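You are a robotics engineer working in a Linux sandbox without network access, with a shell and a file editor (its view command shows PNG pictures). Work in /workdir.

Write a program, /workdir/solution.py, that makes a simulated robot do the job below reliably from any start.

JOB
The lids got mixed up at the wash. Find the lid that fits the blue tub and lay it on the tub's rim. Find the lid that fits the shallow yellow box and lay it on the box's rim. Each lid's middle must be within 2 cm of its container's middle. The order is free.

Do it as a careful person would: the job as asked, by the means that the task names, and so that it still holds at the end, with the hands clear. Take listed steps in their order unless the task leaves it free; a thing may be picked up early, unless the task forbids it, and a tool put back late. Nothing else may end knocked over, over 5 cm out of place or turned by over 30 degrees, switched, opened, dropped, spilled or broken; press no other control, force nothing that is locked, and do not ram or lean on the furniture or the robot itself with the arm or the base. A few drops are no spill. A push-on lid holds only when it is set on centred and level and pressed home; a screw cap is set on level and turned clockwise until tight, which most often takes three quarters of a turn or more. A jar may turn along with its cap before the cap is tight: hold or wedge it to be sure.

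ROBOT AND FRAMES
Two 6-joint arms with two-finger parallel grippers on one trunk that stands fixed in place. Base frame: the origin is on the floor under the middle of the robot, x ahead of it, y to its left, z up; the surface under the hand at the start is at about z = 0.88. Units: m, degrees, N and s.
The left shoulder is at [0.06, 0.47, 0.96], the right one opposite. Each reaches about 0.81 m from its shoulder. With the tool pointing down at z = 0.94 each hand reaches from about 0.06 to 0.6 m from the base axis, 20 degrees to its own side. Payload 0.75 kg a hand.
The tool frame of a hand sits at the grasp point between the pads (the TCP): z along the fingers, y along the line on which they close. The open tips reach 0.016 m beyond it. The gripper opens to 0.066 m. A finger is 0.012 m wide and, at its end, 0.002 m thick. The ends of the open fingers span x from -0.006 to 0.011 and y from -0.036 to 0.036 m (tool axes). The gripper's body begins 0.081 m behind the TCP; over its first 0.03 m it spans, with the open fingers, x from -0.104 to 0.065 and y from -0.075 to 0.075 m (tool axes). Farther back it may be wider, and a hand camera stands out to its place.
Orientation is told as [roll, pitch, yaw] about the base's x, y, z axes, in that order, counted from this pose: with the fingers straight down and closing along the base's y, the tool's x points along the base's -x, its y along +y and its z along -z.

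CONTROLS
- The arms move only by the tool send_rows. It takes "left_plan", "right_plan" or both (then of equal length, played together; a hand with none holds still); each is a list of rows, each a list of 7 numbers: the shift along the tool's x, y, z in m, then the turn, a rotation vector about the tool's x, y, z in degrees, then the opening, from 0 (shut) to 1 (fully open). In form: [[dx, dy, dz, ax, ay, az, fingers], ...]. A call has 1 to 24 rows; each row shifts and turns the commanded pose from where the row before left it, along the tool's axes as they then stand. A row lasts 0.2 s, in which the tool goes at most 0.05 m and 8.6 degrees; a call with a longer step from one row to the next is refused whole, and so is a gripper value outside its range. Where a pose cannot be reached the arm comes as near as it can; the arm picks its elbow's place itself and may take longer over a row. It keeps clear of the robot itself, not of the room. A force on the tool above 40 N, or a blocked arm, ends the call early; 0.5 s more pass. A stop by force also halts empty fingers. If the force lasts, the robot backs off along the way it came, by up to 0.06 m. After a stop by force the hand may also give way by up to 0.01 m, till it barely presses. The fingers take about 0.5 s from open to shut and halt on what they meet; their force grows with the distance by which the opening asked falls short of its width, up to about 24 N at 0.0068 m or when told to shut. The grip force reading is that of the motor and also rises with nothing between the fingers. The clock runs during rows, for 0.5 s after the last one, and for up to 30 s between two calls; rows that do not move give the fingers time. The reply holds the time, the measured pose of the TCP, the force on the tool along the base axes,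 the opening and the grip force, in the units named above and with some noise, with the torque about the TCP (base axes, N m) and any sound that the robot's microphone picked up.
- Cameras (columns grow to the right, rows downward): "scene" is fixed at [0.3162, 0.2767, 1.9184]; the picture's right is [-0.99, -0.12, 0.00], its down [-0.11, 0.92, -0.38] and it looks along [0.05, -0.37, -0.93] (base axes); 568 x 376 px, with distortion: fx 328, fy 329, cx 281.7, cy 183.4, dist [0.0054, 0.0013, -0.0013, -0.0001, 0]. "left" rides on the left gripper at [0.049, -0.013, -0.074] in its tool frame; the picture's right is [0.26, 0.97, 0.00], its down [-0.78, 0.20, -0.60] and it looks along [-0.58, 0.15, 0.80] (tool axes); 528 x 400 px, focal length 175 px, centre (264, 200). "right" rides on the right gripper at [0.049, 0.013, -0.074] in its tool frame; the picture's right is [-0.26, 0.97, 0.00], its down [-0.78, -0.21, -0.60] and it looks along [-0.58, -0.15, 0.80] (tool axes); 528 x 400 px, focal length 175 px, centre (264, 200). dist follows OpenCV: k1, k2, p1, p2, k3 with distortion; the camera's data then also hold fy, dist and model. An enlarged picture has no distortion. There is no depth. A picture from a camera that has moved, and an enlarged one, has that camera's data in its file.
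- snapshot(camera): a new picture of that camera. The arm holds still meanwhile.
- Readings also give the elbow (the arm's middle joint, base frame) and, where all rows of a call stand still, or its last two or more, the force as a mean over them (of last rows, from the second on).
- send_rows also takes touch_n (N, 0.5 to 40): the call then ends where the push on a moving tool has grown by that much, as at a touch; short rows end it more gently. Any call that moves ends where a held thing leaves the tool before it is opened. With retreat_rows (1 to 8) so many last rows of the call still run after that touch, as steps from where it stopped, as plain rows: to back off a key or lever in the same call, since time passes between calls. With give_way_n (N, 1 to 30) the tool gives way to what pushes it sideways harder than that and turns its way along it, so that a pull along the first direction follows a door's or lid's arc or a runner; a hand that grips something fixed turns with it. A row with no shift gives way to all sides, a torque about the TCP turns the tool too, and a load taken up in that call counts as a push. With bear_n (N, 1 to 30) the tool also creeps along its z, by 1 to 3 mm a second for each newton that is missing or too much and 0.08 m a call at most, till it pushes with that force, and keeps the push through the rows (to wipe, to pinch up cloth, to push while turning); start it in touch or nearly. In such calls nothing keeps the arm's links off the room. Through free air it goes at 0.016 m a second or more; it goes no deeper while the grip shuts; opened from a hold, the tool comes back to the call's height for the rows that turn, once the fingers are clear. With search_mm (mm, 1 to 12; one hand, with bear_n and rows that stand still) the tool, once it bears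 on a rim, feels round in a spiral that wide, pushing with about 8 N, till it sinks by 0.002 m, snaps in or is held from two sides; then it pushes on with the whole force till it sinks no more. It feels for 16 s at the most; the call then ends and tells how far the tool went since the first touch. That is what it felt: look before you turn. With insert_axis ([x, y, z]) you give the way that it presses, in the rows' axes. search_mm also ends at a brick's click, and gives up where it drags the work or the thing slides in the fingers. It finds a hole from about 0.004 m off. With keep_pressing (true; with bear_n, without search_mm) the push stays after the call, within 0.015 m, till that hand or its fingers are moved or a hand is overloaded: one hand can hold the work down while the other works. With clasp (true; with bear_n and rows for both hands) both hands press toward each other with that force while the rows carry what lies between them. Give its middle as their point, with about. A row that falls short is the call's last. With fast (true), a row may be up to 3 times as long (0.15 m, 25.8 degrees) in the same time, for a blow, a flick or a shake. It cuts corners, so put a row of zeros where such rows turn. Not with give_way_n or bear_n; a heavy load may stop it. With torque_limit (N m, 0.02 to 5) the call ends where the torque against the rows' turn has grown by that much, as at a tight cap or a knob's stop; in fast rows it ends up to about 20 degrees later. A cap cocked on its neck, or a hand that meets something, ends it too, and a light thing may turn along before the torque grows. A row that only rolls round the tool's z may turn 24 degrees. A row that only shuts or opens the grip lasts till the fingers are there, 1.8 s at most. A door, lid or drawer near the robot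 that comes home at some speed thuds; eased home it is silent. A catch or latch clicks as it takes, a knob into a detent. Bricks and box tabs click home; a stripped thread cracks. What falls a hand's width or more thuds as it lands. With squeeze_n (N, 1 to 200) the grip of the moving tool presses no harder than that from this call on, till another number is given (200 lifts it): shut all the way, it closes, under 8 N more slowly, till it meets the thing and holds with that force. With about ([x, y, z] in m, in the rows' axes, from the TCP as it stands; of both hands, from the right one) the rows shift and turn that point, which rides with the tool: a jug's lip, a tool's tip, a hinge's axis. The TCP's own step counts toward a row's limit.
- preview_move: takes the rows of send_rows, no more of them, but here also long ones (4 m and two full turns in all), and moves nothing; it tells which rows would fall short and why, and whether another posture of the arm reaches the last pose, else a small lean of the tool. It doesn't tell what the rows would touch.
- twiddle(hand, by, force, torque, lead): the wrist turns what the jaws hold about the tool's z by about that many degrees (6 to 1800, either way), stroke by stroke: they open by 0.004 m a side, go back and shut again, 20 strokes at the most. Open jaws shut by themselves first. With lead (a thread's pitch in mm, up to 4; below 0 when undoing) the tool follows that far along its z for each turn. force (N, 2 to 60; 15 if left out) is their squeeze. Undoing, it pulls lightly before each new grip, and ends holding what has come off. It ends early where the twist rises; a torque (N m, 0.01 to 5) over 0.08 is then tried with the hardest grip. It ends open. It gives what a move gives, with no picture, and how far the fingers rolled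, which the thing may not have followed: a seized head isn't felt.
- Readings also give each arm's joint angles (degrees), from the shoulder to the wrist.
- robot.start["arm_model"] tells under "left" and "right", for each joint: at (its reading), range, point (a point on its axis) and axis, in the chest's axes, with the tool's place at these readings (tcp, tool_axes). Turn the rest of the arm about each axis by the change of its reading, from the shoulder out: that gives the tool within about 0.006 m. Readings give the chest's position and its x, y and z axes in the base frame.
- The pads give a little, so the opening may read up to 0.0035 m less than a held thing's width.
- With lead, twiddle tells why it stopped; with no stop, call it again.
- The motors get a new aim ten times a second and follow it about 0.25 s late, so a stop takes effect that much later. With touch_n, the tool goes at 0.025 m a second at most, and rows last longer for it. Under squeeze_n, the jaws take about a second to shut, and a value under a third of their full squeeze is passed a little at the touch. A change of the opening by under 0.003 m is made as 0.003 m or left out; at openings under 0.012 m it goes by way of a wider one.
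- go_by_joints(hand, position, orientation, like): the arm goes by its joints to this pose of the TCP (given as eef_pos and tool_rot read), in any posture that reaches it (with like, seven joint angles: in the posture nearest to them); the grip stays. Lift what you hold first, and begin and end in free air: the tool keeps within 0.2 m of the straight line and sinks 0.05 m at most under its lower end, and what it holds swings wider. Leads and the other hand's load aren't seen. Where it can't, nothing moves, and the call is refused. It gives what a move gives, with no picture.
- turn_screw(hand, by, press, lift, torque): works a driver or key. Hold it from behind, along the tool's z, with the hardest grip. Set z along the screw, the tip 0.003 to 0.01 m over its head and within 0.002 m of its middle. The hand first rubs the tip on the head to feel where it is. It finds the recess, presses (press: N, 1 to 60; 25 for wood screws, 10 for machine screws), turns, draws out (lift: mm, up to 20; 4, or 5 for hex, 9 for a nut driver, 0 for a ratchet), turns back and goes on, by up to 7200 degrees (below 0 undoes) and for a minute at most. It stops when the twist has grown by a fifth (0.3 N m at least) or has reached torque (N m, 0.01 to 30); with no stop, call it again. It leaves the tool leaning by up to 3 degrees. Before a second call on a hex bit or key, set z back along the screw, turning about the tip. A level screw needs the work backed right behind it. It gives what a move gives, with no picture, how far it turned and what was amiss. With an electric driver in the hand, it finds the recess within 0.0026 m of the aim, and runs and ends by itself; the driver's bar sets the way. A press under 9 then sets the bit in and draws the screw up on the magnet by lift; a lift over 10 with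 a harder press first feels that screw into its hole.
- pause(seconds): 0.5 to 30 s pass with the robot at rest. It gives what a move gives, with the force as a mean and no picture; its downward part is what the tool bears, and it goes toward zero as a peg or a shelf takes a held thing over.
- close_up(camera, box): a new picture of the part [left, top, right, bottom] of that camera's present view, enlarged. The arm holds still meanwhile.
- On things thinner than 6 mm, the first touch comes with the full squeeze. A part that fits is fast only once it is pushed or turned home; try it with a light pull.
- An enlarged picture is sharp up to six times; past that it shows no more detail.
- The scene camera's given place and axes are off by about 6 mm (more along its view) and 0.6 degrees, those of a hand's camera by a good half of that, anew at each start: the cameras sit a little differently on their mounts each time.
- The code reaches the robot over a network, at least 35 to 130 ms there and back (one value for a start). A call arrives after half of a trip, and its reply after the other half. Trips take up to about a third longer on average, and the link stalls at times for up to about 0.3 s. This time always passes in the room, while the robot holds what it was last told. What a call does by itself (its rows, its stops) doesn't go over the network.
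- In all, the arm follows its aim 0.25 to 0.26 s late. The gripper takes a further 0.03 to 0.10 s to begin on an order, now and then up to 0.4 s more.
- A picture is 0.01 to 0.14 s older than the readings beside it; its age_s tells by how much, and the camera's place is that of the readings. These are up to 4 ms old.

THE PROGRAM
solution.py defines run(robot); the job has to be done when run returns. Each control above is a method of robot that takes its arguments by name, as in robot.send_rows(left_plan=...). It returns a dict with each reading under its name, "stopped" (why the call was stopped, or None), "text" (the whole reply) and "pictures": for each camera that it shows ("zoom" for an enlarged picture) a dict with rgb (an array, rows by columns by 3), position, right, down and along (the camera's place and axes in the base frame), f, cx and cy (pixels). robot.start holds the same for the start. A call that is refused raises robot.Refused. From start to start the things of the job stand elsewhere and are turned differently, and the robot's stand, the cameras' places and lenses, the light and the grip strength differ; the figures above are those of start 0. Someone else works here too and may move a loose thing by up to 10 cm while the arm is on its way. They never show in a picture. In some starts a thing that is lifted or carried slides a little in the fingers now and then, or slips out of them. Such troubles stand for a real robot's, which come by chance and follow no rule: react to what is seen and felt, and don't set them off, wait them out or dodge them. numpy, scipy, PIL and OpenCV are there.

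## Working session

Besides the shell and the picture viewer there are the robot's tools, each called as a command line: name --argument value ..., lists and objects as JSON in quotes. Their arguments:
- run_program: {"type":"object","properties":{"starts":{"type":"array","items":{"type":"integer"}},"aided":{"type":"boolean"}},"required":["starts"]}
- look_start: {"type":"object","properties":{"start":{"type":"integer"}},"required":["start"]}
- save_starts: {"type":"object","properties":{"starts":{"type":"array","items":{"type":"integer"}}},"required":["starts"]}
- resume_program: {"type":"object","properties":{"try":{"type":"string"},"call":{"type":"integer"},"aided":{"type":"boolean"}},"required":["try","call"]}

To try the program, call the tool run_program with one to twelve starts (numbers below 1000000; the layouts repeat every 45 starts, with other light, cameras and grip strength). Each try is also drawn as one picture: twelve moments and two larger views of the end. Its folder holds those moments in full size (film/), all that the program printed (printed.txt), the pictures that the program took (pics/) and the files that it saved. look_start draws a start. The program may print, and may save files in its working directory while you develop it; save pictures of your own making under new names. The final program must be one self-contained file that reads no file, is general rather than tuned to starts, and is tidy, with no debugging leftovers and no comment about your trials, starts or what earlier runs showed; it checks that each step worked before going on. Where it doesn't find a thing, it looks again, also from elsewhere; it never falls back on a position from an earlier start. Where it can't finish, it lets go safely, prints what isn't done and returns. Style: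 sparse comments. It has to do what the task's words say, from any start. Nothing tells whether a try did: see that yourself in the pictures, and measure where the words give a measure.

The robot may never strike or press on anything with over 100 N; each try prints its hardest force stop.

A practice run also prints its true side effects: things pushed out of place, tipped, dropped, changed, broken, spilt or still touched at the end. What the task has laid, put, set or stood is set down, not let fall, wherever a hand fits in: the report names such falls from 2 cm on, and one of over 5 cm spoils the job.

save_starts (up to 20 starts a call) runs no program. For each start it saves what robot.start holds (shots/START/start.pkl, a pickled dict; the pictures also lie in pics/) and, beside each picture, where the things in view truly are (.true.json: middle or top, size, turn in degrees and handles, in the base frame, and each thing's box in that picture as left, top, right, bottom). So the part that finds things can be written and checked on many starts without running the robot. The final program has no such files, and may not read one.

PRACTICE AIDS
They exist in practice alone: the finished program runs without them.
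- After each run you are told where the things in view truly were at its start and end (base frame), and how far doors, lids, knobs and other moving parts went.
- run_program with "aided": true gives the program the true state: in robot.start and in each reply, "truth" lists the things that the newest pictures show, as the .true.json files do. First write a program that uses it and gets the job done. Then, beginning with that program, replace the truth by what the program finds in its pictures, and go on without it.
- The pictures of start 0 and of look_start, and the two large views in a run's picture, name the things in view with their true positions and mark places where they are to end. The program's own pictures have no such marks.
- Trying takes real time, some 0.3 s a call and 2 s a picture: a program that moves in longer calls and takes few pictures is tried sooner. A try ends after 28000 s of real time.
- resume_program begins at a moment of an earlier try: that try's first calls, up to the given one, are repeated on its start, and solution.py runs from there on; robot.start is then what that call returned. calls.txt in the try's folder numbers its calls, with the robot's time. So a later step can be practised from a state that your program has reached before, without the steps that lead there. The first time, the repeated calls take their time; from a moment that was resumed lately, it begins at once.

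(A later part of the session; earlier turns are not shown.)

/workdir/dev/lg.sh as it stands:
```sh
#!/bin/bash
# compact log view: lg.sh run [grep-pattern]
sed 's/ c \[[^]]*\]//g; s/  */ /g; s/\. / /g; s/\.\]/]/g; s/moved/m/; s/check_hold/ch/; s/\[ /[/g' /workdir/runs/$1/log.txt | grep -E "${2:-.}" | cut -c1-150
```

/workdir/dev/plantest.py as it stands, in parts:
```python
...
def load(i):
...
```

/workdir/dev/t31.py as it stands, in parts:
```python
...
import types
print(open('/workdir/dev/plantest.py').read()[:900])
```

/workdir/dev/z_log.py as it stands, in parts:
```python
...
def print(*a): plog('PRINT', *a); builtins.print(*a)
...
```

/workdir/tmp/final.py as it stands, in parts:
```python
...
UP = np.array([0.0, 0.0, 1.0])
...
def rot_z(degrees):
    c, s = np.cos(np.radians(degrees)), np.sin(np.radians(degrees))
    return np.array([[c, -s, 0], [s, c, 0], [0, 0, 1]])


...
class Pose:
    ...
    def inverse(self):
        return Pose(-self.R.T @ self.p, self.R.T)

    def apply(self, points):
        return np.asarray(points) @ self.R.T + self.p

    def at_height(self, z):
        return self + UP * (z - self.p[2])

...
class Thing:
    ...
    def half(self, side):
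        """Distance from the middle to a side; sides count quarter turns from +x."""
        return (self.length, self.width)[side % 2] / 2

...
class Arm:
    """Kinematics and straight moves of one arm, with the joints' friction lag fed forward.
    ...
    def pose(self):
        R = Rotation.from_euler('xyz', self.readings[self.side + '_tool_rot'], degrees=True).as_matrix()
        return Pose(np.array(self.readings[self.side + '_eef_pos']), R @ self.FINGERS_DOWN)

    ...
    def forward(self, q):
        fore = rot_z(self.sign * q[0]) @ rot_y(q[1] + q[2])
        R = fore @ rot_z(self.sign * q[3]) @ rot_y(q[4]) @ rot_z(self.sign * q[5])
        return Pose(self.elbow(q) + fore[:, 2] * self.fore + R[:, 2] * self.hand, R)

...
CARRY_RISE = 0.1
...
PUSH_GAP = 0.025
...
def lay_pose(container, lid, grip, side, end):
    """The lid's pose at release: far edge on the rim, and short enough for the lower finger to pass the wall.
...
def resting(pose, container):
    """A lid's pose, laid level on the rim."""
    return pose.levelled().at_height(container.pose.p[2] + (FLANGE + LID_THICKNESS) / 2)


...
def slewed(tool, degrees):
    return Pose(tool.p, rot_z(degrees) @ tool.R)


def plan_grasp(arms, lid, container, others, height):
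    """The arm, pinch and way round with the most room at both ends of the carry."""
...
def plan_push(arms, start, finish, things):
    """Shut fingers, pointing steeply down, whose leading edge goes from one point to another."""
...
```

run_program --starts '[34,33,32,40]' --aided true

```text
start 34: the program ran to its end; ended at 158 s after 149 calls; force stops 0; side effects: none; picture: runs/036_start34/film.png
truly, at the start (base frame, m): blue tub lid middle [0.42, 0.22, 1.009], turned -180.0 degrees; blue tub middle [0.479, 0.074, 0.908], turned -59.0 degrees; yellow food box lid middle [0.48, -0.45, 1.009], turned 90.0 degrees; yellow food box middle [0.56, -0.22, 1.006], turned -180.0 degrees; sugar pot middle [0.42, 0.22, 0.942], turned 90.0 degrees; mixing bowl middle [0.56, -0.22, 0.935], turned 90.0 degrees; measuring cup middle [0.48, -0.45, 0.943], turned 90.0 degrees; calculator equals key middle [0.62, 0.087, 0.899], slid to -0.0 (shut 0.0, open 0.002); calculator divide key middle [0.625, 0.111, 0.899], slid to -0.0 (shut 0.0, open 0.002); mug middle [0.617, 0.217, 0.936], turned -85.0 degrees; calculator zero key middle [0.63, 0.134, 0.899], slid to -0.0 (shut 0.0, open 0.002); calculator plus key middle [0.643, 0.082, 0.899], slid to -0.0 (shut 0.0, open 0.002); calculator clear key middle [0.635, 0.158, 0.899], slid to -0.0 (shut 0.0, open 0.002); calculator three key middle [0.648, 0.106, 0.899], slid to -0.0 (shut 0.0, open 0.002); calculator two key middle [0.653, 0.129, 0.899], slid to -0.0 (shut 0.0, open 0.002)
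truly, at the end (base frame, m): blue tub lid middle [0.476, 0.07, 0.938], turned -60.0 degrees; blue tub middle [0.479, 0.074, 0.908], turned -59.0 degrees; yellow food box lid middle [0.561, -0.218, 1.022], turned -179.0 degrees; yellow food box middle [0.56, -0.22, 1.006], turned -180.0 degrees; sugar pot lid middle [0.42, -0.698, 0.915], turned 90.0 degrees; measuring cup middle [0.48, -0.45, 0.943], turned 90.0 degrees
truly, parts that move: calculator equals key slides from 0 (shut) to 2 (open) mm: -0 at the start, -0 to -0 on the way, -0 at the end; calculator divide key slides from 0 (shut) to 2 (open) mm: -0 at the start, -0 to -0 on the way, -0 at the end; calculator zero key slides from 0 (shut) to 2 (open) mm: -0 at the start, -0 to -0 on the way, -0 at the end; calculator plus key slides from 0 (shut) to 2 (open) mm: -0 at the start, -0 to -0 on the way, -0 at the end; calculator clear key slides from 0 (shut) to 2 (open) mm: -0 at the start, -0 to -0 on the way, -0 at the end; calculator three key slides from 0 (shut) to 2 (open) mm: -0 at the start, -0 to -0 on the way, -0 at the end; calculator two key slides from 0 (shut) to 2 (open) mm: -0 at the start, -0 to -0 on the way, -0 at the end; calculator one key slides from 0 (shut) to 2 (open) mm: -0 at the start, -0 to -0 on the way, -0 at the end
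blue tub: no hand can take the lid of the blue tub to the rim

start 33: the program ran to its end; ended at 157 s after 141 calls; force stops 1, the hardest at 40 N; side effects: none; picture: runs/036_start33/film.png
truly, at the start (base frame, m): blue tub lid middle [0.42, 0.22, 1.009], turned -180.0 degrees; blue tub middle [0.373, -0.029, 0.908], turned 97.0 degrees; yellow food box lid middle [0.48, -0.45, 1.009], turned 90.0 degrees; yellow food box middle [0.56, -0.22, 1.006], turned 180.0 degrees; sugar pot middle [0.42, 0.22, 0.942], turned 90.0 degrees; mixing bowl middle [0.56, -0.22, 0.935], turned 90.0 degrees; measuring cup middle [0.48, -0.45, 0.943], turned 90.0 degrees; calculator equals key middle [0.62, 0.087, 0.899], slid to -0.0 (shut 0.0, open 0.002); calculator divide key middle [0.625, 0.11, 0.899], slid to -0.0 (shut 0.0, open 0.002); mug middle [0.617, 0.216, 0.936], turned -85.0 degrees; calculator zero key middle [0.63, 0.134, 0.899], slid to -0.0 (shut 0.0, open 0.002); calculator plus key middle [0.643, 0.082, 0.899], slid to -0.0 (shut 0.0, open 0.002); calculator clear key middle [0.635, 0.157, 0.899], slid to -0.0 (shut 0.0, open 0.002); calculator three key middle [0.648, 0.106, 0.899], slid to -0.0 (shut 0.0, open 0.002); calculator two key middle [0.653, 0.129, 0.899], slid to -0.0 (shut 0.0, open 0.002); calculator minus key middle [0.666, 0.077, 0.899], slid to -0.0 (shut 0.0, open 0.002)
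truly, at the end (base frame, m): blue tub lid middle [0.373, -0.027, 0.936], turned -83.0 degrees; blue tub middle [0.374, -0.029, 0.908], turned 97.0 degrees; yellow food box lid middle [0.559, -0.218, 1.022], turned -179.0 degrees; yellow food box middle [0.56, -0.22, 1.006], turned -180.0 degrees; sugar pot lid middle [0.42, -0.612, 0.915], turned 90.0 degrees; measuring cup middle [0.48, -0.45, 0.943], turned 90.0 degrees
truly, parts that move: calculator equals key slides from 0 (shut) to 2 (open) mm: -0 at the start, -0 to -0 on the way, -0 at the end; calculator divide key slides from 0 (shut) to 2 (open) mm: -0 at the start, -0 to -0 on the way, -0 at the end; calculator zero key slides from 0 (shut) to 2 (open) mm: -0 at the start, -0 to -0 on the way, -0 at the end; calculator plus key slides from 0 (shut) to 2 (open) mm: -0 at the start, -0 to -0 on the way, -0 at the end; calculator clear key slides from 0 (shut) to 2 (open) mm: -0 at the start, -0 to -0 on the way, -0 at the end; calculator three key slides from 0 (shut) to 2 (open) mm: -0 at the start, -0 to -0 on the way, -0 at the end; calculator two key slides from 0 (shut) to 2 (open) mm: -0 at the start, -0 to -0 on the way, -0 at the end; calculator minus key slides from 0 (shut) to 2 (open) mm: -0 at the start, -0 to -0 on the way, -0 at the end

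start 32: the program ran to its end; ended at 163 s after 144 calls; force stops 0; side effects: none; picture: runs/036_start32/film.png
truly, at the start (base frame, m): blue tub lid middle [0.52, 0.32, 1.009], turned -180.0 degrees; blue tub middle [0.595, 0.062, 0.908], turned 4.0 degrees; yellow food box lid middle [0.58, -0.35, 1.009], turned 90.0 degrees; yellow food box middle [0.66, -0.12, 1.006], turned 180.0 degrees; mixing bowl middle [0.66, -0.12, 0.935], turned 90.0 degrees; measuring cup middle [0.58, -0.35, 0.943], turned 90.0 degrees
truly, at the end (base frame, m): blue tub lid middle [0.596, 0.062, 0.936], turned -175.0 degrees; blue tub middle [0.597, 0.062, 0.908], turned 5.0 degrees; yellow food box lid middle [0.656, -0.117, 1.022], turned 1.0 degrees; yellow food box middle [0.656, -0.12, 1.006], turned -180.0 degrees; sugar pot lid middle [0.52, -0.504, 0.915], turned 90.0 degrees
truly, parts that move: calculator zero key slides from 0 (shut) to 2 (open) mm: -0 at the start, -0 to -0 on the way, -0 at the end; calculator clear key slides from 0 (shut) to 2 (open) mm: -0 at the start, -0 to -0 on the way, -0 at the end; calculator divide key slides from 0 (shut) to 2 (open) mm: -0 at the start, -0 to -0 on the way, -0 at the end; calculator equals key slides from 0 (shut) to 2 (open) mm: -0 at the start, -0 to -0 on the way, -0 at the end; calculator two key slides from 0 (shut) to 2 (open) mm: -0 at the start, -0 to -0 on the way, -0 at the end; calculator one key slides from 0 (shut) to 2 (open) mm: -0 at the start, -0 to -0 on the way, -0 at the end; calculator three key slides from 0 (shut) to 2 (open) mm: -0 at the start, -0 to -0 on the way, -0 at the end; calculator plus key slides from 0 (shut) to 2 (open) mm: -0 at the start, -0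 to -0 on the way, -0 at the end

start 40: the program ran to its end; ended at 157 s after 146 calls; force stops 0; side effects: none; picture: runs/036_start40/film.png
truly, at the start (base frame, m): blue tub lid middle [0.52, 0.32, 1.009], turned -180.0 degrees; blue tub middle [0.481, 0.122, 0.908], turned 22.0 degrees; yellow food box lid middle [0.58, -0.35, 1.009], turned 90.0 degrees; yellow food box middle [0.66, -0.12, 1.006], turned 180.0 degrees; measuring cup middle [0.58, -0.35, 0.943], turned 90.0 degrees; mixing bowl middle [0.66, -0.12, 0.935], turned 90.0 degrees; sugar pot lid middle [0.52, -0.479, 0.915], turned 90.0 degrees
truly, at the end (base frame, m): blue tub lid middle [0.482, 0.123, 0.936], turned -158.0 degrees; blue tub middle [0.481, 0.122, 0.908], turned 22.0 degrees; yellow food box lid middle [0.662, -0.121, 1.022], turned -1.0 degrees; yellow food box middle [0.66, -0.12, 1.006], turned 180.0 degrees; sugar pot lid middle [0.52, -0.479, 0.915], turned 90.0 degrees
truly, parts that move: calculator clear key slides from 0 (shut) to 2 (open) mm: -0 at the start, -0 to -0 on the way, -0 at the end; calculator zero key slides from 0 (shut) to 2 (open) mm: -0 at the start, -0 to -0 on the way, -0 at the end; calculator divide key slides from 0 (shut) to 2 (open) mm: -0 at the start, -0 to -0 on the way, -0 at the end; calculator equals key slides from 0 (shut) to 2 (open) mm: -0 at the start, -0 to -0 on the way, -0 at the end; calculator one key slides from 0 (shut) to 2 (open) mm: -0 at the start, -0 to -0 on the way, -0 at the end; calculator two key slides from 0 (shut) to 2 (open) mm: -0 at the start, -0 to -0 on the way, -0 at the end; calculator three key slides from 0 (shut) to 2 (open) mm: -0 at the start, -0 to -0 on the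 way, -0 at the end; calculator plus key slides from 0 (shut) to 2 (open) mm: -0 at the start, -0 to -0 on the way, -0 at the end
```

```bash
cd /workdir/runs; echo == 34; ../dev/lg.sh 036_start34 | sed -n '/#24/,/PRINT/p' | cut -c1-110; ../dev/lg.sh 036_start34 'lidb|END' | tail -32 | awk '{k=$1; if(k!=p) print; p=k}' | cut -c1-110; echo == 33; ../dev/lg.sh 036_start33 | grep -B8 -A6 -E 'NOTE.*stopped'| cut -c1-170;  grep -E 'NOTE|PRINT|SOUND' 036_start3[23]/log.txt 036_start40/log.txt | cut -c1-330; for r in 32 40; do echo == $r; ../dev/lg.sh 036_start$r 'lidy|yely|shut|off' | awk '{k=$1; if(k!=p) print; p=k}' | cut -c1-120 | tail -24; done
```

```text
== 34
 #24 lower/ch lidb s0.71 u0.82 m [0.1 0.2 -0.4] 0.6 err [12 -3 0] rel [1 -35 18] y1 t7
 grip [0 0]
 off [-0 -0.4 -0 ] y0.1 t0.3
 #25 seen_past blub s0.42 u0.59 m [2.6 2.5 0 ] 0.2 err [11 -4 -1] 
NOTE attempt/miss/withdraw None [('left hand out of reach, approached as far as the arm can', 'row 2 (row 2: j
 #26 miss lidb s0.67 u0.75 m [-1.4 -0.1 -0.7] 3.4 err [11 -4 -3] rel [1 -36 7] y1 t4
 #26 miss blub s0.28 u0.31 BAD m [-0.2 -2 4.4] 0.5 err [-17 -25 9] rel [1 -36 7] y1 t4
 #26 miss lidb s0.75 u0.82 m [-2.2 -0.5 0.8] 6.0 err [11 -4 -2] rel [1 -36 7] y1 t4
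 #26 miss lidb s0.76 u0.84 m [-2.5 -0.9 1.6] 9.9 err [10 -4 -1] rel [1 -36 7] y1 t4
 #26 miss lidb s0.76 u0.85 m [-0.8 0.2 2.3] 13.6 err [12 -3 -0] rel [1 -36 7] y1 t4
 #26 miss lidb s0.76 u0.85 m [-0.7 0.6 1.5] 12.9 err [12 -3 -1] rel [1 -36 7] y1 t4
PRINT blue tub: no hand can take the lid of the blue tub to the rim
 #20 lower/ch lidb s0.70 u0.82 m [3.6 -0.7 -0.4] 0.9 err [12 -3 -2] rel [3 -30 63] y0 t12
 #22 lower/ch lidb s0.68 u0.80 m [0.7 0.2 -1.7] 2.1 err [12 -3 1] rel [2 -34 33] y0 t10
 #23 lower/ch lidb s0.70 u0.81 m [0.3 -0 -0.7] 1.0 err [12 -4 0] rel [1 -35 24] y0 t8
 #24 lower/ch lidb s0.71 u0.82 m [0.1 0.2 -0.4] 0.6 err [12 -3 0] rel [1 -35 18] y1 t7
 #26 miss lidb s0.67 u0.75 m [-1.4 -0.1 -0.7] 3.4 err [11 -4 -3] rel [1 -36 7] y1 t4
 #53 unfinished/miss lidb s0.68 u0.75 m [0.9 0.7 -0.4] 3.0 err [11 -4 -3] rel [1 -36 7] y1 t4
 #56 miss lidb s0.69 u0.77 m [-0.8 -0.7 -0.6] 3.2 err [11 -4 -3] rel [1 -36 7] y1 t4
 #59 push/approach/place_tool/sv lidb s0.73 u0.81 m [-7.4 -1.3 0.2] 4.2 err [4 -5 -3] rel [1 -36 7] y1 t4
 #60 push lidb s0.56 u0.71 m [-0.5 -2.3 -0.5] 4.1 err [11 -4 -2] rel [2 -5 6] y-1 t2
 #61 miss lidb s0.70 u0.76 m [1.6 1.1 0.8] 0.6 err [13 -3 -1] rel [2 -5 6] y-1 t2
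 #63 unfinished/miss lidb s0.70 u0.76 m [0 -0.1 0.8] 0.6 err [13 -3 -0] rel [2 -5 6] y-1 t2
END 155.3 rel [2 -5 6] y-1 t2 | rel [-2 1 4] y1 t0
== 33
NOTE attempt/withdraw stopped in row 2 (left hand): the force on the tool passed its limit at 40 N (the readings are from after the stop); the command
 #13 take/approach/place_tool/sv lidb s0.67 u0.76 m [-31.4 3.3 19.8] 3.3 err [-28 3 17] 
NOTE attempt/bring/take/approach None [('left hand out of reach, approached as far as the arm can', 'row 1 (row 1: joint 5, 6 at its end (1 is at the 
 #14 take/place_tool/sv lidb s0.65 u0.72 m [8.3 -0.4 4.7] 1.8 err [-16 10 21] 
 shut attempt/bring/take left w 0.007 E [-20.9 17.4 12.2] 4.4 t 35.1
 #16 aim/ch lidb s0.63 u0.76 m [-20.7 -32.1 25.4] 8.4 err [2 -2 0] rel [82 136 222] y5 t6
 grip [-1 7]
036_start33/log.txt:NOTE attempt/withdraw stopped in row 2 (left hand): the force on the tool passed its limit at 40 N (the readings are from after the stop); the commanded pose is now the measured one [] 1.1
036_start33/log.txt:NOTE attempt/bring/take/approach None [('left hand out of reach, approached as far as the arm can', 'row 1 (row 1: joint 5, 6 at its end (1 is at the shoulder); short by 0.007 m and')] 25.2
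036_start40/log.txt:NOTE attempt/miss/withdraw None [('right hand out of reach, approached as far as the arm can', 'row 2 (row 2: joint 6 at its end (1 is at the shoulder); short by 0.005 m and 0.')] 125.7
== 32
 shut attempt/bring/take left w 0.0072 E [8.7 10.9 -8.5] 2.9 t 33.8
 off [-0.9 0.1 -0.6] y-0.2 t1.2
 shut attempt/push left w 0.0 E [-16.4 -6.7 -6.1] 1.5 t 66.0
 #39 take/approach/place_tool/sv lidy s0.80 u0.93 m [25.6 14.7 11.5] 4.2 err [10 6 6] 
 #40 take/place_tool/sv lidy s0.57 u0.72 m [4.4 3 -4.4] 0.8 err [9 1 9] 
 shut attempt/bring/take right w 0.0068 E [-20.7 14.2 -12.9] 4.4 t 108.2
 #42 aim/ch lidy s0.70 u0.85 m [-20 -27.4 13.7] 3.6 err [-13 -7 -7] rel [25 -53 122] y-2 t3
 #43 aim/seen_past yely s0.62 u0.68 m [0.1 0.2 0 ] 0.0 err [-17 -4 -1] 
 #44 lower/ch lidy s0.66 u0.83 m [-1 1.8 -0.3] 0.4 err [-14 -6 -4] rel [-5 -36 53] y1 t3
 #45 lower/gauge/sv yely s0.62 u0.73 m [-3.4 -3.6 1.8] 3.5 err [1 2 1] 
 #46 lower/ch lidy s0.57 u0.75 m [1 1.2 3.7] 3.2 err [-12 -6 -7] rel [-2 -36 37] y1 t2
 #47 lower/ch lidy s0.60 u0.72 m [-1.3 -0.6 -2.7] 2.3 err [-14 -6 -7] rel [-1 -36 21] y0 t5
 #48 lower/ch lidy s0.60 u0.72 m [-0.1 -0.3 -0.3] 0.6 err [-14 -7 -9] rel [-2 -36 19] y0 t3
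 off [-0 0.3 -1.2] y-0.1 t0.7
 #49 seen_past yely s0.70 u0.76 m [-0.4 -0.3 0 ] 0.1 err [-17 -5 -1] 
 #50 miss lidy s0.72 u0.81 m [-2.5 1.1 -1.1] 3.3 err [-15 -5 -3] rel [-2 -37 6] y0 t2
 #51 miss/follow yely s0.67 u0.73 m [-0.3 -0.4 0 ] 0.1 err [-17 -5 -1] rel [-2 -37 6] y0 t2
 #53 push/approach/place_tool/sv lidy s0.47 u0.74 m [15.6 -1.1 -7.7] 5.5 err [0 -6 -11] rel [-2 -37 6] y0 t2
 shut attempt/push right w 0.0 E [16.5 15.9 -7.6] 5.5 t 144.7
 #54 push lidy s0.58 u0.74 m [-0.5 2.1 -0.4] 1.4 err [-16 -4 -1] rel [-3 -1 4] y1 t0
 #55 miss lidy s0.77 u0.84 m [-3.7 -0.1 -1 ] 1.4 err [-17 -4 -1] rel [-3 0 4] y1 t0
 #56 miss/follow yely s0.64 u0.74 m [4.1 -0.8 0 ] 1.0 err [-9 -5 -1] rel [-3 0 4] y1 t0
 #59 unfinished/miss lidy s0.77 u0.84 m [0 -0.2 -1.1] 1.3 err [-17 -5 -1] rel [-3 0 4] y1 t0
 #60 unfinished/miss/follow yely s0.41 u0.45 m [2.5 -0.7 0 ] 0.5 err [-10 -5 -1] rel [-3 0 4] y1 t0
== 40
 shut attempt/bring/take left w 0.007 E [-5.9 1.8 -7.3] 3.3 t 34.4
 off [-0.4 -2.2 0.6] y0.6 t0.6
 shut attempt/push left w 0.0 E [17.9 -4.3 -4.5] 1.6 t 65.3
 #39 take/approach/place_tool/sv lidy s0.69 u0.89 m [-13.4 15.4 -33.6] 4.2 err [-23 7 -28] 
 #40 take/place_tool/sv lidy s0.56 u0.77 m [-9.6 0 -0.6] 1.3 err [-27 19 -19] 
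 shut attempt/bring/take right w 0.007 E [16.2 -13.5 -31.7] 5.0 t 101.4
 #42 aim/ch lidy s0.46 u0.68 m [29.9 -6.5 -24.5] 7.2 err [-7 -6 7] rel [6 -19 71] y4 t6
 #43 aim/seen_past yely s0.70 u0.78 m [-0.4 0.2 0 ] 0.2 err [-8 -7 8] 
 #44 lower/ch lidy s0.49 u0.66 m [1 -1 -0.2] 0.6 err [-8 -6 10] rel [2 -35 49] y0 t3
 #45 lower/gauge/sv yely s0.58 u0.69 m [8.8 2.9 -1.2] 1.5 err [-0 14 12] 
 #46 lower/ch lidy s0.56 u0.67 m [-0.2 -1.4 -0.7] 0.6 err [-8 -6 10] rel [2 -36 27] y0 t3
 #47 lower/ch lidy s0.57 u0.66 m [-0 -1.3 -0.2] 0.3 err [-9 -7 11] rel [1 -35 16] y0 t2
 #48 lower/ch lidy s0.60 u0.69 m [-0.1 -0.1 0 ] 0.1 err [-9 -7 10] rel [2 -35 8] y0 t2
 off [-0.4 1.4 -2.3] y-0.2 t0.1
 #49 seen_past yely s0.60 u0.66 m [-0.3 -0.2 0 ] 0.0 err [-8 -8 8] 
 #50 miss lidy s0.68 u0.75 m [0.6 -2.4 -0.5] 2.5 err [-8 -8 7] rel [2 -35 6] y0 t2
 #51 miss/follow yely s0.66 u0.71 m [-0.2 -0.5 0 ] 0.1 err [-8 -8 8] rel [2 -35 6] y0 t2
 #53 push/approach/place_tool/sv lidy s0.71 u0.78 m [19.5 18.7 -2.2] 2.4 err [11 11 5] rel [2 -35 6] y0 t2
 shut attempt/push right w 0.0 E [19.2 -2.8 -16 ] 2.4 t 136.6
 #54 push lidy s0.56 u0.72 m [1.7 1.1 -0.6] 1.0 err [-8 -8 8] rel [1 2 4] y-1 t0
 #55 miss lidy s0.74 u0.81 m [0.6 0.1 -0.9] 1.4 err [-8 -8 8] rel [1 2 4] y-1 t0
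 #56 miss/follow yely s0.69 u0.75 m [1.2 -0.4 0 ] 0.5 err [-7 -8 8] rel [1 2 4] y-1 t0
 #59 unfinished/miss lidy s0.75 u0.81 m [0 0 -1] 1.4 err [-8 -8 8] rel [1 2 4] y-1 t0
 #60 unfinished/miss/follow yely s0.68 u0.74 m [1.2 -0.4 0 ] 0.5 err [-7 -8 8] rel [1 2 4] y-1 t0
```

```bash
cd /workdir/dev; cat plantest.py | tail -22; ls ../shots | tr '\n' ' '; python - <<'E'
import pickle,numpy as np
for i in range(20):
    s=pickle.load(open(f'/workdir/shots/{i}/start.pkl','rb'))
    print(i,s['left_eef_pos'],s['left_joint angles'],s['right_eef_pos'],s['right_joint angles'])
E
```

```text
class Rb: pass
def load(i):
    T={}
    for c in ['scene','left','right']:
        for t in json.load(open(f'/workdir/shots/{i}/pics/000_{c}.true.json'))['things']: T[t['name']]=t
    r=Rb(); r.start=pickle.load(open(f'/workdir/shots/{i}/start.pkl','rb'))
    tub=Thing('blue tub','blue',.14,.1,.056,True); box=Thing('yellow food box','yellow',.22,.15,.031,True)
    th=[tub,lid_for(tub),box,lid_for(box)]
    for t,n in zip(th,['blue tub','blue tub lid','yellow food box','yellow food box lid']):
        x=T[n]; t.pose=Pose(np.array([*x['centre'][:2],x['foot_top_z'][1]]),rot_z(x['yaw']+(90 if 'yellow' in n else 0)))
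    return r,th
if __name__=='__main__':
  for i in range(20):
    r,th=load(i); rd=dict(r.start); arms=[Arm(r,s,rd) for s in('left','right')]
    for k in (0,2):
        c,l=th[k],th[k+1]; o=[t for t in th if t is not c and t is not l]
        t0=time.time(); g=plan_grasp(arms,l,c,o); dt=time.time()-t0
        if g is None: print(i,c.name,'NONE'); continue
        take=take_pose(l,g.grip); lp=lay_pose(c,l,g.grip,g.side,g.end); give=lp@g.grip; pr=obstacles(th)
        side=(g.side+2*g.end)%4
        ps=[plan_push([g.arm]+[a for a in arms if a is not g.arm],c.pose.p+c.pose.R@rot_z(90*(side+j))[:,0]*(c.half(side+j)+0.04),c.pose.p+c.pose.R@rot_z(90*(side+j))[:,0]*c.half(side+j),th) for j in range(4)]
        print(i,c.colour[0],'%.1fs'%dt,g.arm.side[0],g.bend,'cost %.1f'%g.cost,'cam up' if g.arm.sign*g.grip.R[2,1]>0 else 'cam dn',(take.p-l.pose.p)[:2],'yaw %d -> %d'%(heading(take.R[:,2]),heading(give.R[:,2])),'tilt %d'%round(lp.tilt),'gap %.3f %.3f'%(clearance(take,pr),clearance(give,obstacles(th,l))),[p and (p.arm.side[0],round(float(p.cost),1)) for p in ps])
0 1 10 100 101 102 103 104 105 106 107 108 109 11 12 13 135 14 15 16 17 18 19 2 225 226 227 228 229 230 231 232 233 234 235 236 237 238 239 240 241 242 243 244 270 271 272 273 274 275 276 277 278 279 280 281 282 283 284 285 286 287 288 289 3 315 316 317 318 319 320 321 322 323 324 325 326 327 328 329 330 331 332 333 334 360 361 362 363 364 365 366 367 368 369 370 371 372 373 374 375 376 377 378 379 4 45 46 47 49 5 50 51 52 53 54 55 56 57 58 59 6 60 61 62 63 64 7 8 9 90 91 92 93 94 95 96 97 98 99 0 [0.2788, 0.0812, 1.1371] [60.6, 24.4, 0.0, 40.2, 0.0, 116.2, 60.5] [0.308, -0.1739, 1.1389] [50.0, 8.3, 0.0, 64.2, 0.1, 108.1, 49.9]
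1 [0.2843, 0.0597, 1.1379] [61.3, 34.3, 0.0, 22.7, 0.1, 123.7, 61.2] [0.2917, -0.2017, 1.1388] [49.1, 1.5, 0.0, 73.0, 0.1, 106.0, 49.0]
2 [0.2718, 0.1014, 1.138] [60.1, 17.8, 0.0, 50.7, 0.1, 112.2, 60.1] [0.2932, -0.1997, 1.1392] [49.2, 2.0, 0.0, 72.3, 0.1, 106.2, 49.1]
3 [0.3967, 0.4708, 1.1346] [-0.1, -2.3, 0.0, 78.4, 0.1, 104.4, -0.2] [0.2986, -0.1914, 1.1391] [49.4, 4.0, 0.0, 69.8, 0.0, 106.8, 49.4]
4 [0.3972, 0.4698, 1.1338] [0.1, -2.2, 0.0, 78.4, -0.1, 104.4, 0.1] [0.2882, -0.2067, 1.1391] [49.1, 0.2, 0.0, 74.4, 0.0, 105.9, 49.0]
5 [0.3969, 0.4695, 1.1339] [0.1, -2.2, 0.0, 78.4, -0.1, 104.5, 0.1] [0.2741, -0.2243, 1.1392] [48.9, -4.2, 0.0, 79.6, 0.0, 105.1, 48.8]
6 [0.2823, 0.0689, 1.1375] [61.0, 29.2, 0.0, 32.1, 0.1, 119.5, 60.9] [0.2726, -0.227, 1.1399] [48.9, -4.8, 0.0, 80.2, -0.1, 105.1, 48.8]
7 [0.3972, 0.4702, 1.1343] [-0.1, -2.2, 0.0, 78.3, 0.0, 104.5, -0.2] [0.273, -0.2263, 1.1396] [48.8, -4.7, 0.0, 80.2, 0.1, 105.0, 48.9]
8 [0.2848, 0.0602, 1.1376] [61.3, 34.1, 0.0, 23.1, 0.0, 123.5, 61.2] [0.2818, -0.2142, 1.1393] [49.0, -1.7, 0.0, 76.7, 0.0, 105.6, 48.9]
9 [0.2793, 0.0763, 1.1371] [60.8, 25.9, 0.0, 37.7, 0.2, 117.2, 60.7] [0.3046, -0.1813, 1.139] [49.7, 6.6, 0.0, 66.4, 0.0, 107.6, 49.6]
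10 [0.2677, 0.1127, 1.1378] [59.8, 14.8, 0.0, 55.2, 0.0, 110.8, 59.7] [0.2683, -0.1103, 1.1379] [59.9, 15.3, 0.0, 54.4, 0.1, 111.0, 59.8]
11 [0.3971, 0.4704, 1.1352] [-0.1, -2.1, 0.0, 78.0, 0.0, 104.8, -0.1] [0.3143, -0.3291, 1.1401] [29.0, -11.0, 0.0, 86.7, 0.0, 104.7, 29.0]
12 [0.2742, 0.0951, 1.1375] [60.2, 19.7, 0.0, 47.8, 0.1, 113.3, 60.1] [0.3078, -0.1758, 1.1388] [49.9, 8.0, 0.0, 64.6, 0.0, 108.1, 49.8]
13 [0.3974, 0.4699, 1.1341] [0.1, -2.2, 0.0, 78.4, -0.1, 104.4, 0.2] [0.2717, -0.2272, 1.1397] [48.9, -5.0, 0.0, 80.4, 0.1, 105.1, 48.8]
14 [0.281, 0.0745, 1.1373] [60.8, 26.8, 0.0, 36.2, 0.0, 117.8, 60.7] [0.2972, -0.1936, 1.1385] [49.4, 3.5, 0.0, 70.5, 0.0, 106.6, 49.3]
15 [0.2777, 0.086, 1.1383] [60.5, 22.7, 0.0, 42.9, 0.0, 115.1, 60.5] [0.2576, -0.133, 1.1387] [59.6, 9.2, 0.0, 62.9, 0.0, 108.4, 59.6]
16 [0.3972, 0.4707, 1.1348] [-0.1, -2.2, 0.0, 78.2, 0.0, 104.5, -0.3] [0.2981, -0.1915, 1.1391] [49.5, 4.0, 0.0, 69.8, 0.0, 106.8, 49.4]
17 [0.3973, 0.47, 1.1359] [0.1, -2.1, 0.0, 77.8, 0.0, 104.9, 0.1] [0.3039, -0.1825, 1.1388] [49.7, 6.2, 0.0, 67.0, -0.1, 107.3, 49.7]
18 [0.3971, 0.4694, 1.1353] [0.1, -2.1, 0.0, 78.0, 0.0, 104.8, 0.1] [0.2764, -0.2215, 1.1396] [48.9, -3.5, 0.0, 78.8, 0.1, 105.2, 48.8]
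19 [0.3974, 0.4704, 1.1356] [-0.1, -2.1, 0.0, 77.9, 0.1, 104.8, -0.2] [0.2914, -0.301, 1.1403] [36.1, -11.8, 0.0, 87.4, 0.1, 104.7, 36.1]
```

save_starts --starts '[32,33,34,35,36,37,38,39,40,41,42,43]'

```text
shots/32: start.pkl, pics/000_scene.true.json, pics/000_right.true.json, pics/000_left.true.json
shots/33: start.pkl, pics/000_scene.true.json, pics/000_right.true.json, pics/000_left.true.json
shots/34: start.pkl, pics/000_scene.true.json, pics/000_right.true.json, pics/000_left.true.json
shots/35: start.pkl, pics/000_scene.true.json, pics/000_right.true.json, pics/000_left.true.json
shots/36: start.pkl, pics/000_scene.true.json, pics/000_right.true.json, pics/000_left.true.json
shots/37: start.pkl, pics/000_scene.true.json, pics/000_right.true.json, pics/000_left.true.json
shots/38: start.pkl, pics/000_scene.true.json, pics/000_right.true.json, pics/000_left.true.json
shots/39: start.pkl, pics/000_scene.true.json, pics/000_right.true.json, pics/000_left.true.json
shots/40: start.pkl, pics/000_scene.true.json, pics/000_right.true.json, pics/000_left.true.json
shots/41: start.pkl, pics/000_scene.true.json, pics/000_right.true.json, pics/000_left.true.json
shots/42: start.pkl, pics/000_scene.true.json, pics/000_right.true.json, pics/000_left.true.json
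shots/43: start.pkl, pics/000_scene.true.json, pics/000_right.true.json, pics/000_left.true.json
```

```bash
cd /workdir/dev; python - <<'E'
import pickle,numpy as np
for i in range(32,44):
    s=pickle.load(open(f'/workdir/shots/{i}/start.pkl','rb'))
    print(i,s['left_eef_pos'],s['left_joint angles'],s['right_eef_pos'],s['right_joint angles'])
s=pickle.load(open(f'/workdir/shots/33/start.pkl','rb')); print(s['arm_model']['left']['range'])
E
grep -l "NOTE attempt/withdraw None" ../runs/03*/log.txt | wc -l; ls -d ../runs/03[1-6]* | wc -l; grep -h -E "NOTE" ../runs/03[1-6]*/log.txt | cut -c1-40,100-200 | sed 's/[0-9]\+/N/g' | sort | uniq -c | sort -rn | head -12
```

```text
32 [0.2639, 0.6455, 1.1328] [-40.7, -14.5, 0.0, 91.6, 0.0, 104.6, -40.6] [0.2715, -0.1018, 1.1383] [60.1, 17.7, 0.0, 50.8, 0.0, 112.2, 60.0]
33 [0.2832, 0.0654, 1.1374] [61.1, 30.9, 0.0, 29.0, 0.0, 120.9, 61.1] [0.286, -0.2091, 1.1387] [49.1, -0.3, 0.0, 75.2, 0.1, 105.8, 49.0]
34 [0.2799, 0.0774, 1.1378] [60.7, 25.7, 0.0, 37.9, 0.1, 117.1, 60.6] [0.3037, -0.1815, 1.1388] [49.8, 6.3, 0.0, 66.8, -0.1, 107.4, 49.7]
35 [0.277, 0.0863, 1.1382] [60.5, 22.5, 0.0, 43.1, 0.1, 115.0, 60.4] [0.2574, -0.1334, 1.1386] [59.6, 9.2, 0.0, 63.1, 0.0, 108.4, 59.6]
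36 [0.2822, 0.0703, 1.1381] [60.9, 28.5, 0.0, 33.0, 0.0, 119.1, 60.9] [0.2852, -0.2102, 1.1393] [49.1, -0.6, 0.0, 75.5, -0.1, 105.7, 49.0]
37 [0.3973, 0.4706, 1.136] [-0.1, -2.2, 0.0, 78.0, 0.0, 104.7, -0.2] [0.2818, -0.215, 1.1394] [49.0, -1.8, 0.0, 76.9, 0.0, 105.4, 48.9]
38 [0.3972, 0.4697, 1.1363] [0.1, -2.1, 0.0, 77.8, -0.1, 104.9, 0.1] [0.2881, -0.2066, 1.1399] [49.2, 0.3, 0.0, 74.3, -0.1, 105.9, 49.0]
39 [0.3964, 0.4707, 1.1352] [-0.1, -2.2, 0.0, 78.2, 0.1, 104.7, -0.3] [0.3439, -0.3696, 1.1396] [19.4, -9.0, 0.0, 84.7, 0.1, 104.7, 19.3]
40 [0.2599, 0.6508, 1.1603] [-42.1, -13.0, 0.0, 84.7, -0.1, 110.0, -42.1] [0.3102, -0.1721, 1.139] [50.0, 8.8, 0.0, 63.5, 0.0, 108.2, 50.0]
41 [0.2769, 0.6281, 1.123] [-36.0, -15.0, 0.0, 94.0, -0.2, 102.7, -36.0] [0.2595, -0.1283, 1.139] [59.7, 10.4, 0.0, 61.3, 0.0, 108.8, 59.7]
42 [0.2839, 0.0635, 1.1401] [61.1, 31.7, 0.0, 27.0, 0.0, 121.5, 61.1] [0.311, -0.1696, 1.139] [50.1, 9.5, 0.0, 62.5, 0.0, 108.6, 50.0]
43 [0.3001, 0.4705, 1.1601] [-0.1, -19.2, 0.0, 90.4, -0.1, 109.2, -0.2] [0.2691, -0.231, 1.1623] [48.7, -4.6, 0.0, 75.4, 0.2, 109.5, 48.7]
[[-175.0, 175.0], [-104.0, 70.0], [0.0, 0.0], [2.0, 178.0], [-175.0, 175.0], [-105.0, 126.0], [-175.0, 175.0]]
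9
50
      9 NOTE attempt/withdraw None [('left hand w N: joint N at its end (N is at the shoulder); short by N.N m and N.')] N.N
      3 NOTE attempt/fetch/bring/take/approach Nm can', 'row N (row N: joint N at its end (N is at the shoulder); short by N.N m and N.')] N.N
      2 NOTE attempt/bring/take/approach None [(, 'row N (row N: joint N at its end (N is at the shoulder); short by N.N m and N.')] N.N
      1 NOTE attempt/withdraw stopped in row N ((the readings are from after the stop); the commanded pose is now the measured one [] N.N
      1 NOTE attempt/miss/withdraw None [('right N (row N: joint N at its end (N is at the shoulder); short by N.N m and N.')] N.N
      1 NOTE attempt/miss/withdraw None [('left N (row N: the arm is stretched; short by N.N m and N.N degrees)')] N.N
      1 NOTE attempt/miss/withdraw None [('left N (row N: joint N, N at its end (N is at the shoulder); short by N.N m and')] N.N
      1 NOTE attempt/bring/take/approach None [( 'row N (row N: joint N, N at its end (N is at the shoulder); short by N.N m and')] N.N
```

save_starts --starts '[20,21,22,23,24,25,26,27,28,29,30,31]'

```text
shots/20: start.pkl, pics/000_scene.true.json, pics/000_right.true.json, pics/000_left.true.json
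shots/21: start.pkl, pics/000_scene.true.json, pics/000_right.true.json, pics/000_left.true.json
shots/22: start.pkl, pics/000_scene.true.json, pics/000_right.true.json, pics/000_left.true.json
shots/23: start.pkl, pics/000_scene.true.json, pics/000_right.true.json, pics/000_left.true.json
shots/24: start.pkl, pics/000_scene.true.json, pics/000_right.true.json, pics/000_left.true.json
shots/25: start.pkl, pics/000_scene.true.json, pics/000_right.true.json, pics/000_left.true.json
shots/26: start.pkl, pics/000_scene.true.json, pics/000_right.true.json, pics/000_left.true.json
shots/27: start.pkl, pics/000_scene.true.json, pics/000_right.true.json, pics/000_left.true.json
shots/28: start.pkl, pics/000_scene.true.json, pics/000_right.true.json, pics/000_left.true.json
shots/29: start.pkl, pics/000_scene.true.json, pics/000_right.true.json, pics/000_left.true.json
shots/30: start.pkl, pics/000_scene.true.json, pics/000_right.true.json, pics/000_left.true.json
shots/31: start.pkl, pics/000_scene.true.json, pics/000_right.true.json, pics/000_left.true.json
```

```bash
cd /workdir/dev; cat > t32.py <<'E'
exec(open('/workdir/dev/plantest.py').read().split("if __name__")[0])
from multiprocessing import Pool
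np.set_printoptions(precision=2,suppress=True,linewidth=200)
def load2(i):
    T={}
    for c in ['scene','left','right']:
        for t in json.load(open(f'/workdir/shots/{i}/pics/000_{c}.true.json'))['things']: T[t['name']]=t
    return T
def work(i):
    try: r,th0=load(i)
    except KeyError as e: return f'{i} missing {e}'
    rng=np.random.default_rng(i); out=[]
    arms=[Arm(r,s,dict(r.start)) for s in('left','right')]
    for k in (0,2):
        res=[]
        for n in range(N):
            sh=rng.normal(0,[.011,.011,.007])
            th=[replace(t,pose=slewed(t.pose+sh*[1,1,t.pose.p[2]>.96]+rng.normal(0,.002,3),rng.normal(0,.8))) for t in th0]
            for t in th: t.stand=t.pose+-UP*t.depth if t.raised else None
            if k: th[1].pose=resting(th[0].pose,th[0])
            H=max(t.pose.p[2] for t in th)+CARRY_RISE
            c,l=th[k],th[k+1]; o=[t for t in th if t is not c and t is not l]
            g=plan_grasp(arms,l,c,o,H)
            if g is None: res.append('G!'); continue
            l.pose=resting(lay_pose(c,l,g.grip,g.side,g.end),c)
            off=c.pose.inverse().apply(l.pose.p)[:2]; side=int(np.argmax([*off,*-off])); outw=c.pose.R@rot_z(90*side)[:,0]
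            edge=l.pose.at_height(c.pose.p[2]+.002).p+outw*l.half(side)
            p=plan_push(arms,edge+outw*PUSH_GAP,edge-outw*((l.pose.p-c.pose.p)@outw),th)
            res.append('%.0f/'%g.cost+('P!' if p is None else '%.0f@%d'%(p.cost,round(-np.degrees(np.arcsin(p.start.R[2,2]))))))
        out.append(' '.join(res))
    return '%2d b%s %s | y%s %s'%(i,th0[0].pose.p[:2],out[0],th0[2].pose.p[:2],out[1])
N=int(sys.argv[1])
if __name__=='__main__':
    r,_=load(0); a=Arm(r,'left',dict(r.start)); print(a.forward(a.PARKED).p,a.upper,a.fore,a.hand,a.crook)
    for s in Pool(2).imap(work,[int(x) for x in sys.argv[2:]] or range(44)): print(s,flush=True)
E
time python t32.py 4
```

```text
[0.26 0.61 1.24] 0.3058433749486818 0.3000220825206038 0.1997218315557916 11.238361982377008
 0 b[0.4  0.11] 2/0@72 2/0@72 2/0@72 2/0@72 | y[ 0.56 -0.17] 3/0@72 4/0@72 4/0@72 4/1@72
 1 b[ 0.37 -0.01] 4/0@72 4/0@72 4/0@72 4/0@72 | y[ 0.56 -0.22] 4/0@72 4/0@72 4/0@72 4/0@72
 2 b[0.42 0.09] 4/0@72 4/0@72 4/0@72 4/0@72 | y[ 0.56 -0.17] 3/0@72 5/0@72 3/0@72 4/0@72
 3 b[ 0.38 -0.02] 3/2@72 3/1@72 4/0@72 4/2@72 | y[ 0.56 -0.22] 4/0@72 7/0@72 4/0@72 4/0@72
 4 b[ 0.35 -0.  ] 1/1@72 1/1@72 2/1@72 2/1@72 | y[ 0.56 -0.27] 3/0@72 5/0@72 5/0@72 4/0@72
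 5 b[ 0.41 -0.06] 4/0@72 4/0@72 4/0@72 4/0@72 | y[ 0.56 -0.27] 6/0@72 5/0@72 4/0@72 7/0@72
 6 b[0.46 0.03] 2/0@72 2/0@72 2/0@72 2/0@72 | y[ 0.61 -0.22] 5/0@72 3/0@72 6/1@72 5/0@72
 7 b[ 0.43 -0.04] 2/1@72 2/1@72 2/1@72 2/1@72 | y[ 0.56 -0.27] 4/0@72 5/0@72 4/0@72 5/0@72
 8 b[ 0.43 -0.03] 4/0@72 4/1@72 4/0@72 4/1@60 | y[ 0.56 -0.22] 5/0@72 3/0@72 4/0@72 4/0@72
 9 b[0.41 0.04] 1/0@72 1/0@72 1/0@72 1/0@72 | y[ 0.56 -0.17] 3/0@72 5/0@72 4/0@72 4/1@72
10 b[0.37 0.08] 4/0@72 4/0@72 5/0@72 5/0@72 | y[ 0.56 -0.12] 4/1@60 4/1@60 4/1@60 4/1@72
11 b[ 0.4 -0. ] 3/1@72 3/0@72 3/0@72 3/1@72 | y[ 0.56 -0.27] 4/0@72 4/0@72 5/0@72 3/0@72
12 b[0.42 0.09] 2/0@72 2/1@60 2/0@72 2/1@60 | y[ 0.56 -0.17] 3/0@72 3/0@72 3/0@72 4/0@72
13 b[ 0.42 -0.03] 2/0@72 2/0@72 1/0@72 1/0@72 | y[ 0.61 -0.27] 6/0@72 5/0@72 4/0@72 5/0@72
14 b[0.35 0.07] 2/2@72 2/2@72 2/2@72 2/2@72 | y[ 0.56 -0.22] 3/0@72 3/0@72 5/0@72 4/0@72
15 b[0.39 0.03] 2/0@72 2/0@72 2/0@72 2/0@72 | y[ 0.56 -0.17] 5/0@72 3/0@72 3/0@72 3/0@72
16 b[0.36 0.02] 1/0@72 2/0@72 2/0@72 1/0@72 | y[ 0.56 -0.17] 5/1@60 3/0@72 3/1@72 3/0@72
17 b[0.44 0.06] 1/1@60 2/0@72 2/0@72 2/0@72 | y[ 0.56 -0.22] 5/0@72 4/0@72 5/0@72 4/0@72
18 b[0.4  0.02] 1/1@72 2/1@72 1/1@72 1/1@72 | y[ 0.61 -0.27] 4/0@72 5/0@72 4/0@72 5/0@72
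19 b[ 0.5  -0.01] 4/0@72 4/0@72 3/0@72 4/0@72 | y[ 0.56 -0.27] 5/0@72 4/0@72 6/0@72 6/0@72
20 b[0.42 0.02] 1/0@72 2/0@72 1/0@72 1/0@72 | y[ 0.56 -0.17] 4/0@72 3/0@72 2/0@72 4/0@72
21 b[ 0.41 -0.04] 4/0@72 4/0@72 4/0@72 4/0@72 | y[ 0.61 -0.22] 3/1@60 6/0@72 3/1@60 4/0@72
22 b[0.41 0.11] 2/1@72 2/1@72 2/1@72 2/2@72 | y[ 0.56 -0.17] 4/0@72 6/1@72 3/0@72 2/0@72
23 b[0.38 0.06] 1/0@72 1/0@72 2/0@72 1/0@72 | y[ 0.56 -0.22] 4/0@72 2/0@72 4/0@72 5/0@72
24 b[ 0.5  -0.02] 3/0@72 3/0@72 2/0@72 3/0@72 | y[ 0.61 -0.22] 6/1@72 6/0@72 3/1@72 5/0@72
25 b[ 0.49 -0.05] 1/1@60 1/1@60 1/1@60 2/0@72 | y[ 0.56 -0.27] 5/0@72 4/0@72 3/0@72 3/0@72
26 b[0.37 0.09] 1/0@72 1/0@72 2/0@72 1/0@72 | y[ 0.56 -0.17] 3/0@72 5/0@72 3/0@72 3/0@72
27 b[ 0.46 -0.01] 1/0@72 2/0@72 1/0@72 1/0@72 | y[ 0.56 -0.27] 3/0@72 4/0@72 4/0@72 5/0@72
28 b[ 0.4 -0. ] 3/1@72 3/1@72 3/1@72 3/1@72 | y[ 0.56 -0.22] 3/0@72 3/0@72 4/0@72 4/0@72
29 b[ 0.37 -0.06] 1/0@72 2/0@72 1/0@72 1/0@72 | y[ 0.56 -0.27] 3/0@72 6/0@72 4/0@72 7/0@72
30 b[0.44 0.  ] 4/0@72 4/0@72 4/0@72 4/0@72 | y[ 0.56 -0.22] 5/0@72 4/0@72 4/0@72 3/0@72
31 b[ 0.47 -0.05] 2/0@72 3/0@72 3/0@72 3/0@72 | y[ 0.56 -0.27] 3/0@72 5/0@72 6/0@72 4/0@72
32 b[0.59 0.06] 2/3@60 2/1@60 2/1@60 1/1@60 | y[ 0.66 -0.12] 5/3@60 5/4@60 5/P! 5/P!
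33 b[ 0.37 -0.03] 4/0@72 4/0@72 5/2@85 5/0@72 | y[ 0.56 -0.22] 4/0@72 6/0@72 3/0@72 4/0@72
34 b[0.48 0.07] 6/1@60 5/P! 4/1@60 4/1@60 | y[ 0.56 -0.22] 4/0@72 4/0@72 4/0@72 3/0@72
35 b[0.38 0.13] 3/5@60 2/3@60 3/5@60 3/3@60 | y[ 0.56 -0.17] 4/0@72 3/1@72 4/0@72 4/0@72
36 b[0.41 0.03] 4/0@72 4/0@72 4/0@72 4/0@72 | y[ 0.56 -0.22] 3/0@72 4/0@72 3/0@72 3/0@72
37 b[ 0.46 -0.06] 1/1@60 1/1@60 1/1@60 1/0@72 | y[ 0.56 -0.27] 4/0@72 5/0@72 6/0@72 4/0@72
38 b[ 0.41 -0.02] 3/0@72 3/0@72 4/0@72 4/0@72 | y[ 0.56 -0.27] 6/1@72 4/0@72 4/0@72 4/0@72
39 b[ 0.36 -0.06] 4/0@72 4/0@72 4/0@72 4/0@72 | y[ 0.56 -0.27] 6/0@72 4/0@72 5/0@72 4/0@72
40 b[0.48 0.12] 2/0@72 2/0@72 2/0@72 2/0@72 | y[ 0.66 -0.12] 5/P! 5/P! 5/P! 6/P!
41 b[0.48 0.07] 4/0@72 3/1@72 3/0@72 3/1@60 | y[ 0.56 -0.17] 3/0@72 3/0@72 4/0@72 3/0@72
42 b[0.47 0.05] 5/0@72 4/0@72 5/0@72 5/0@72 | y[ 0.61 -0.17] 5/1@60 4/1@72 4/1@60 5/1@72
43 b[0.41 0.01] 4/0@72 4/0@72 4/0@72 4/0@72 | y[ 0.56 -0.22] 3/0@72 3/0@72 4/0@72 4/0@72
real	2m10.736s
user	4m17.107s
sys	0m0.148s
```

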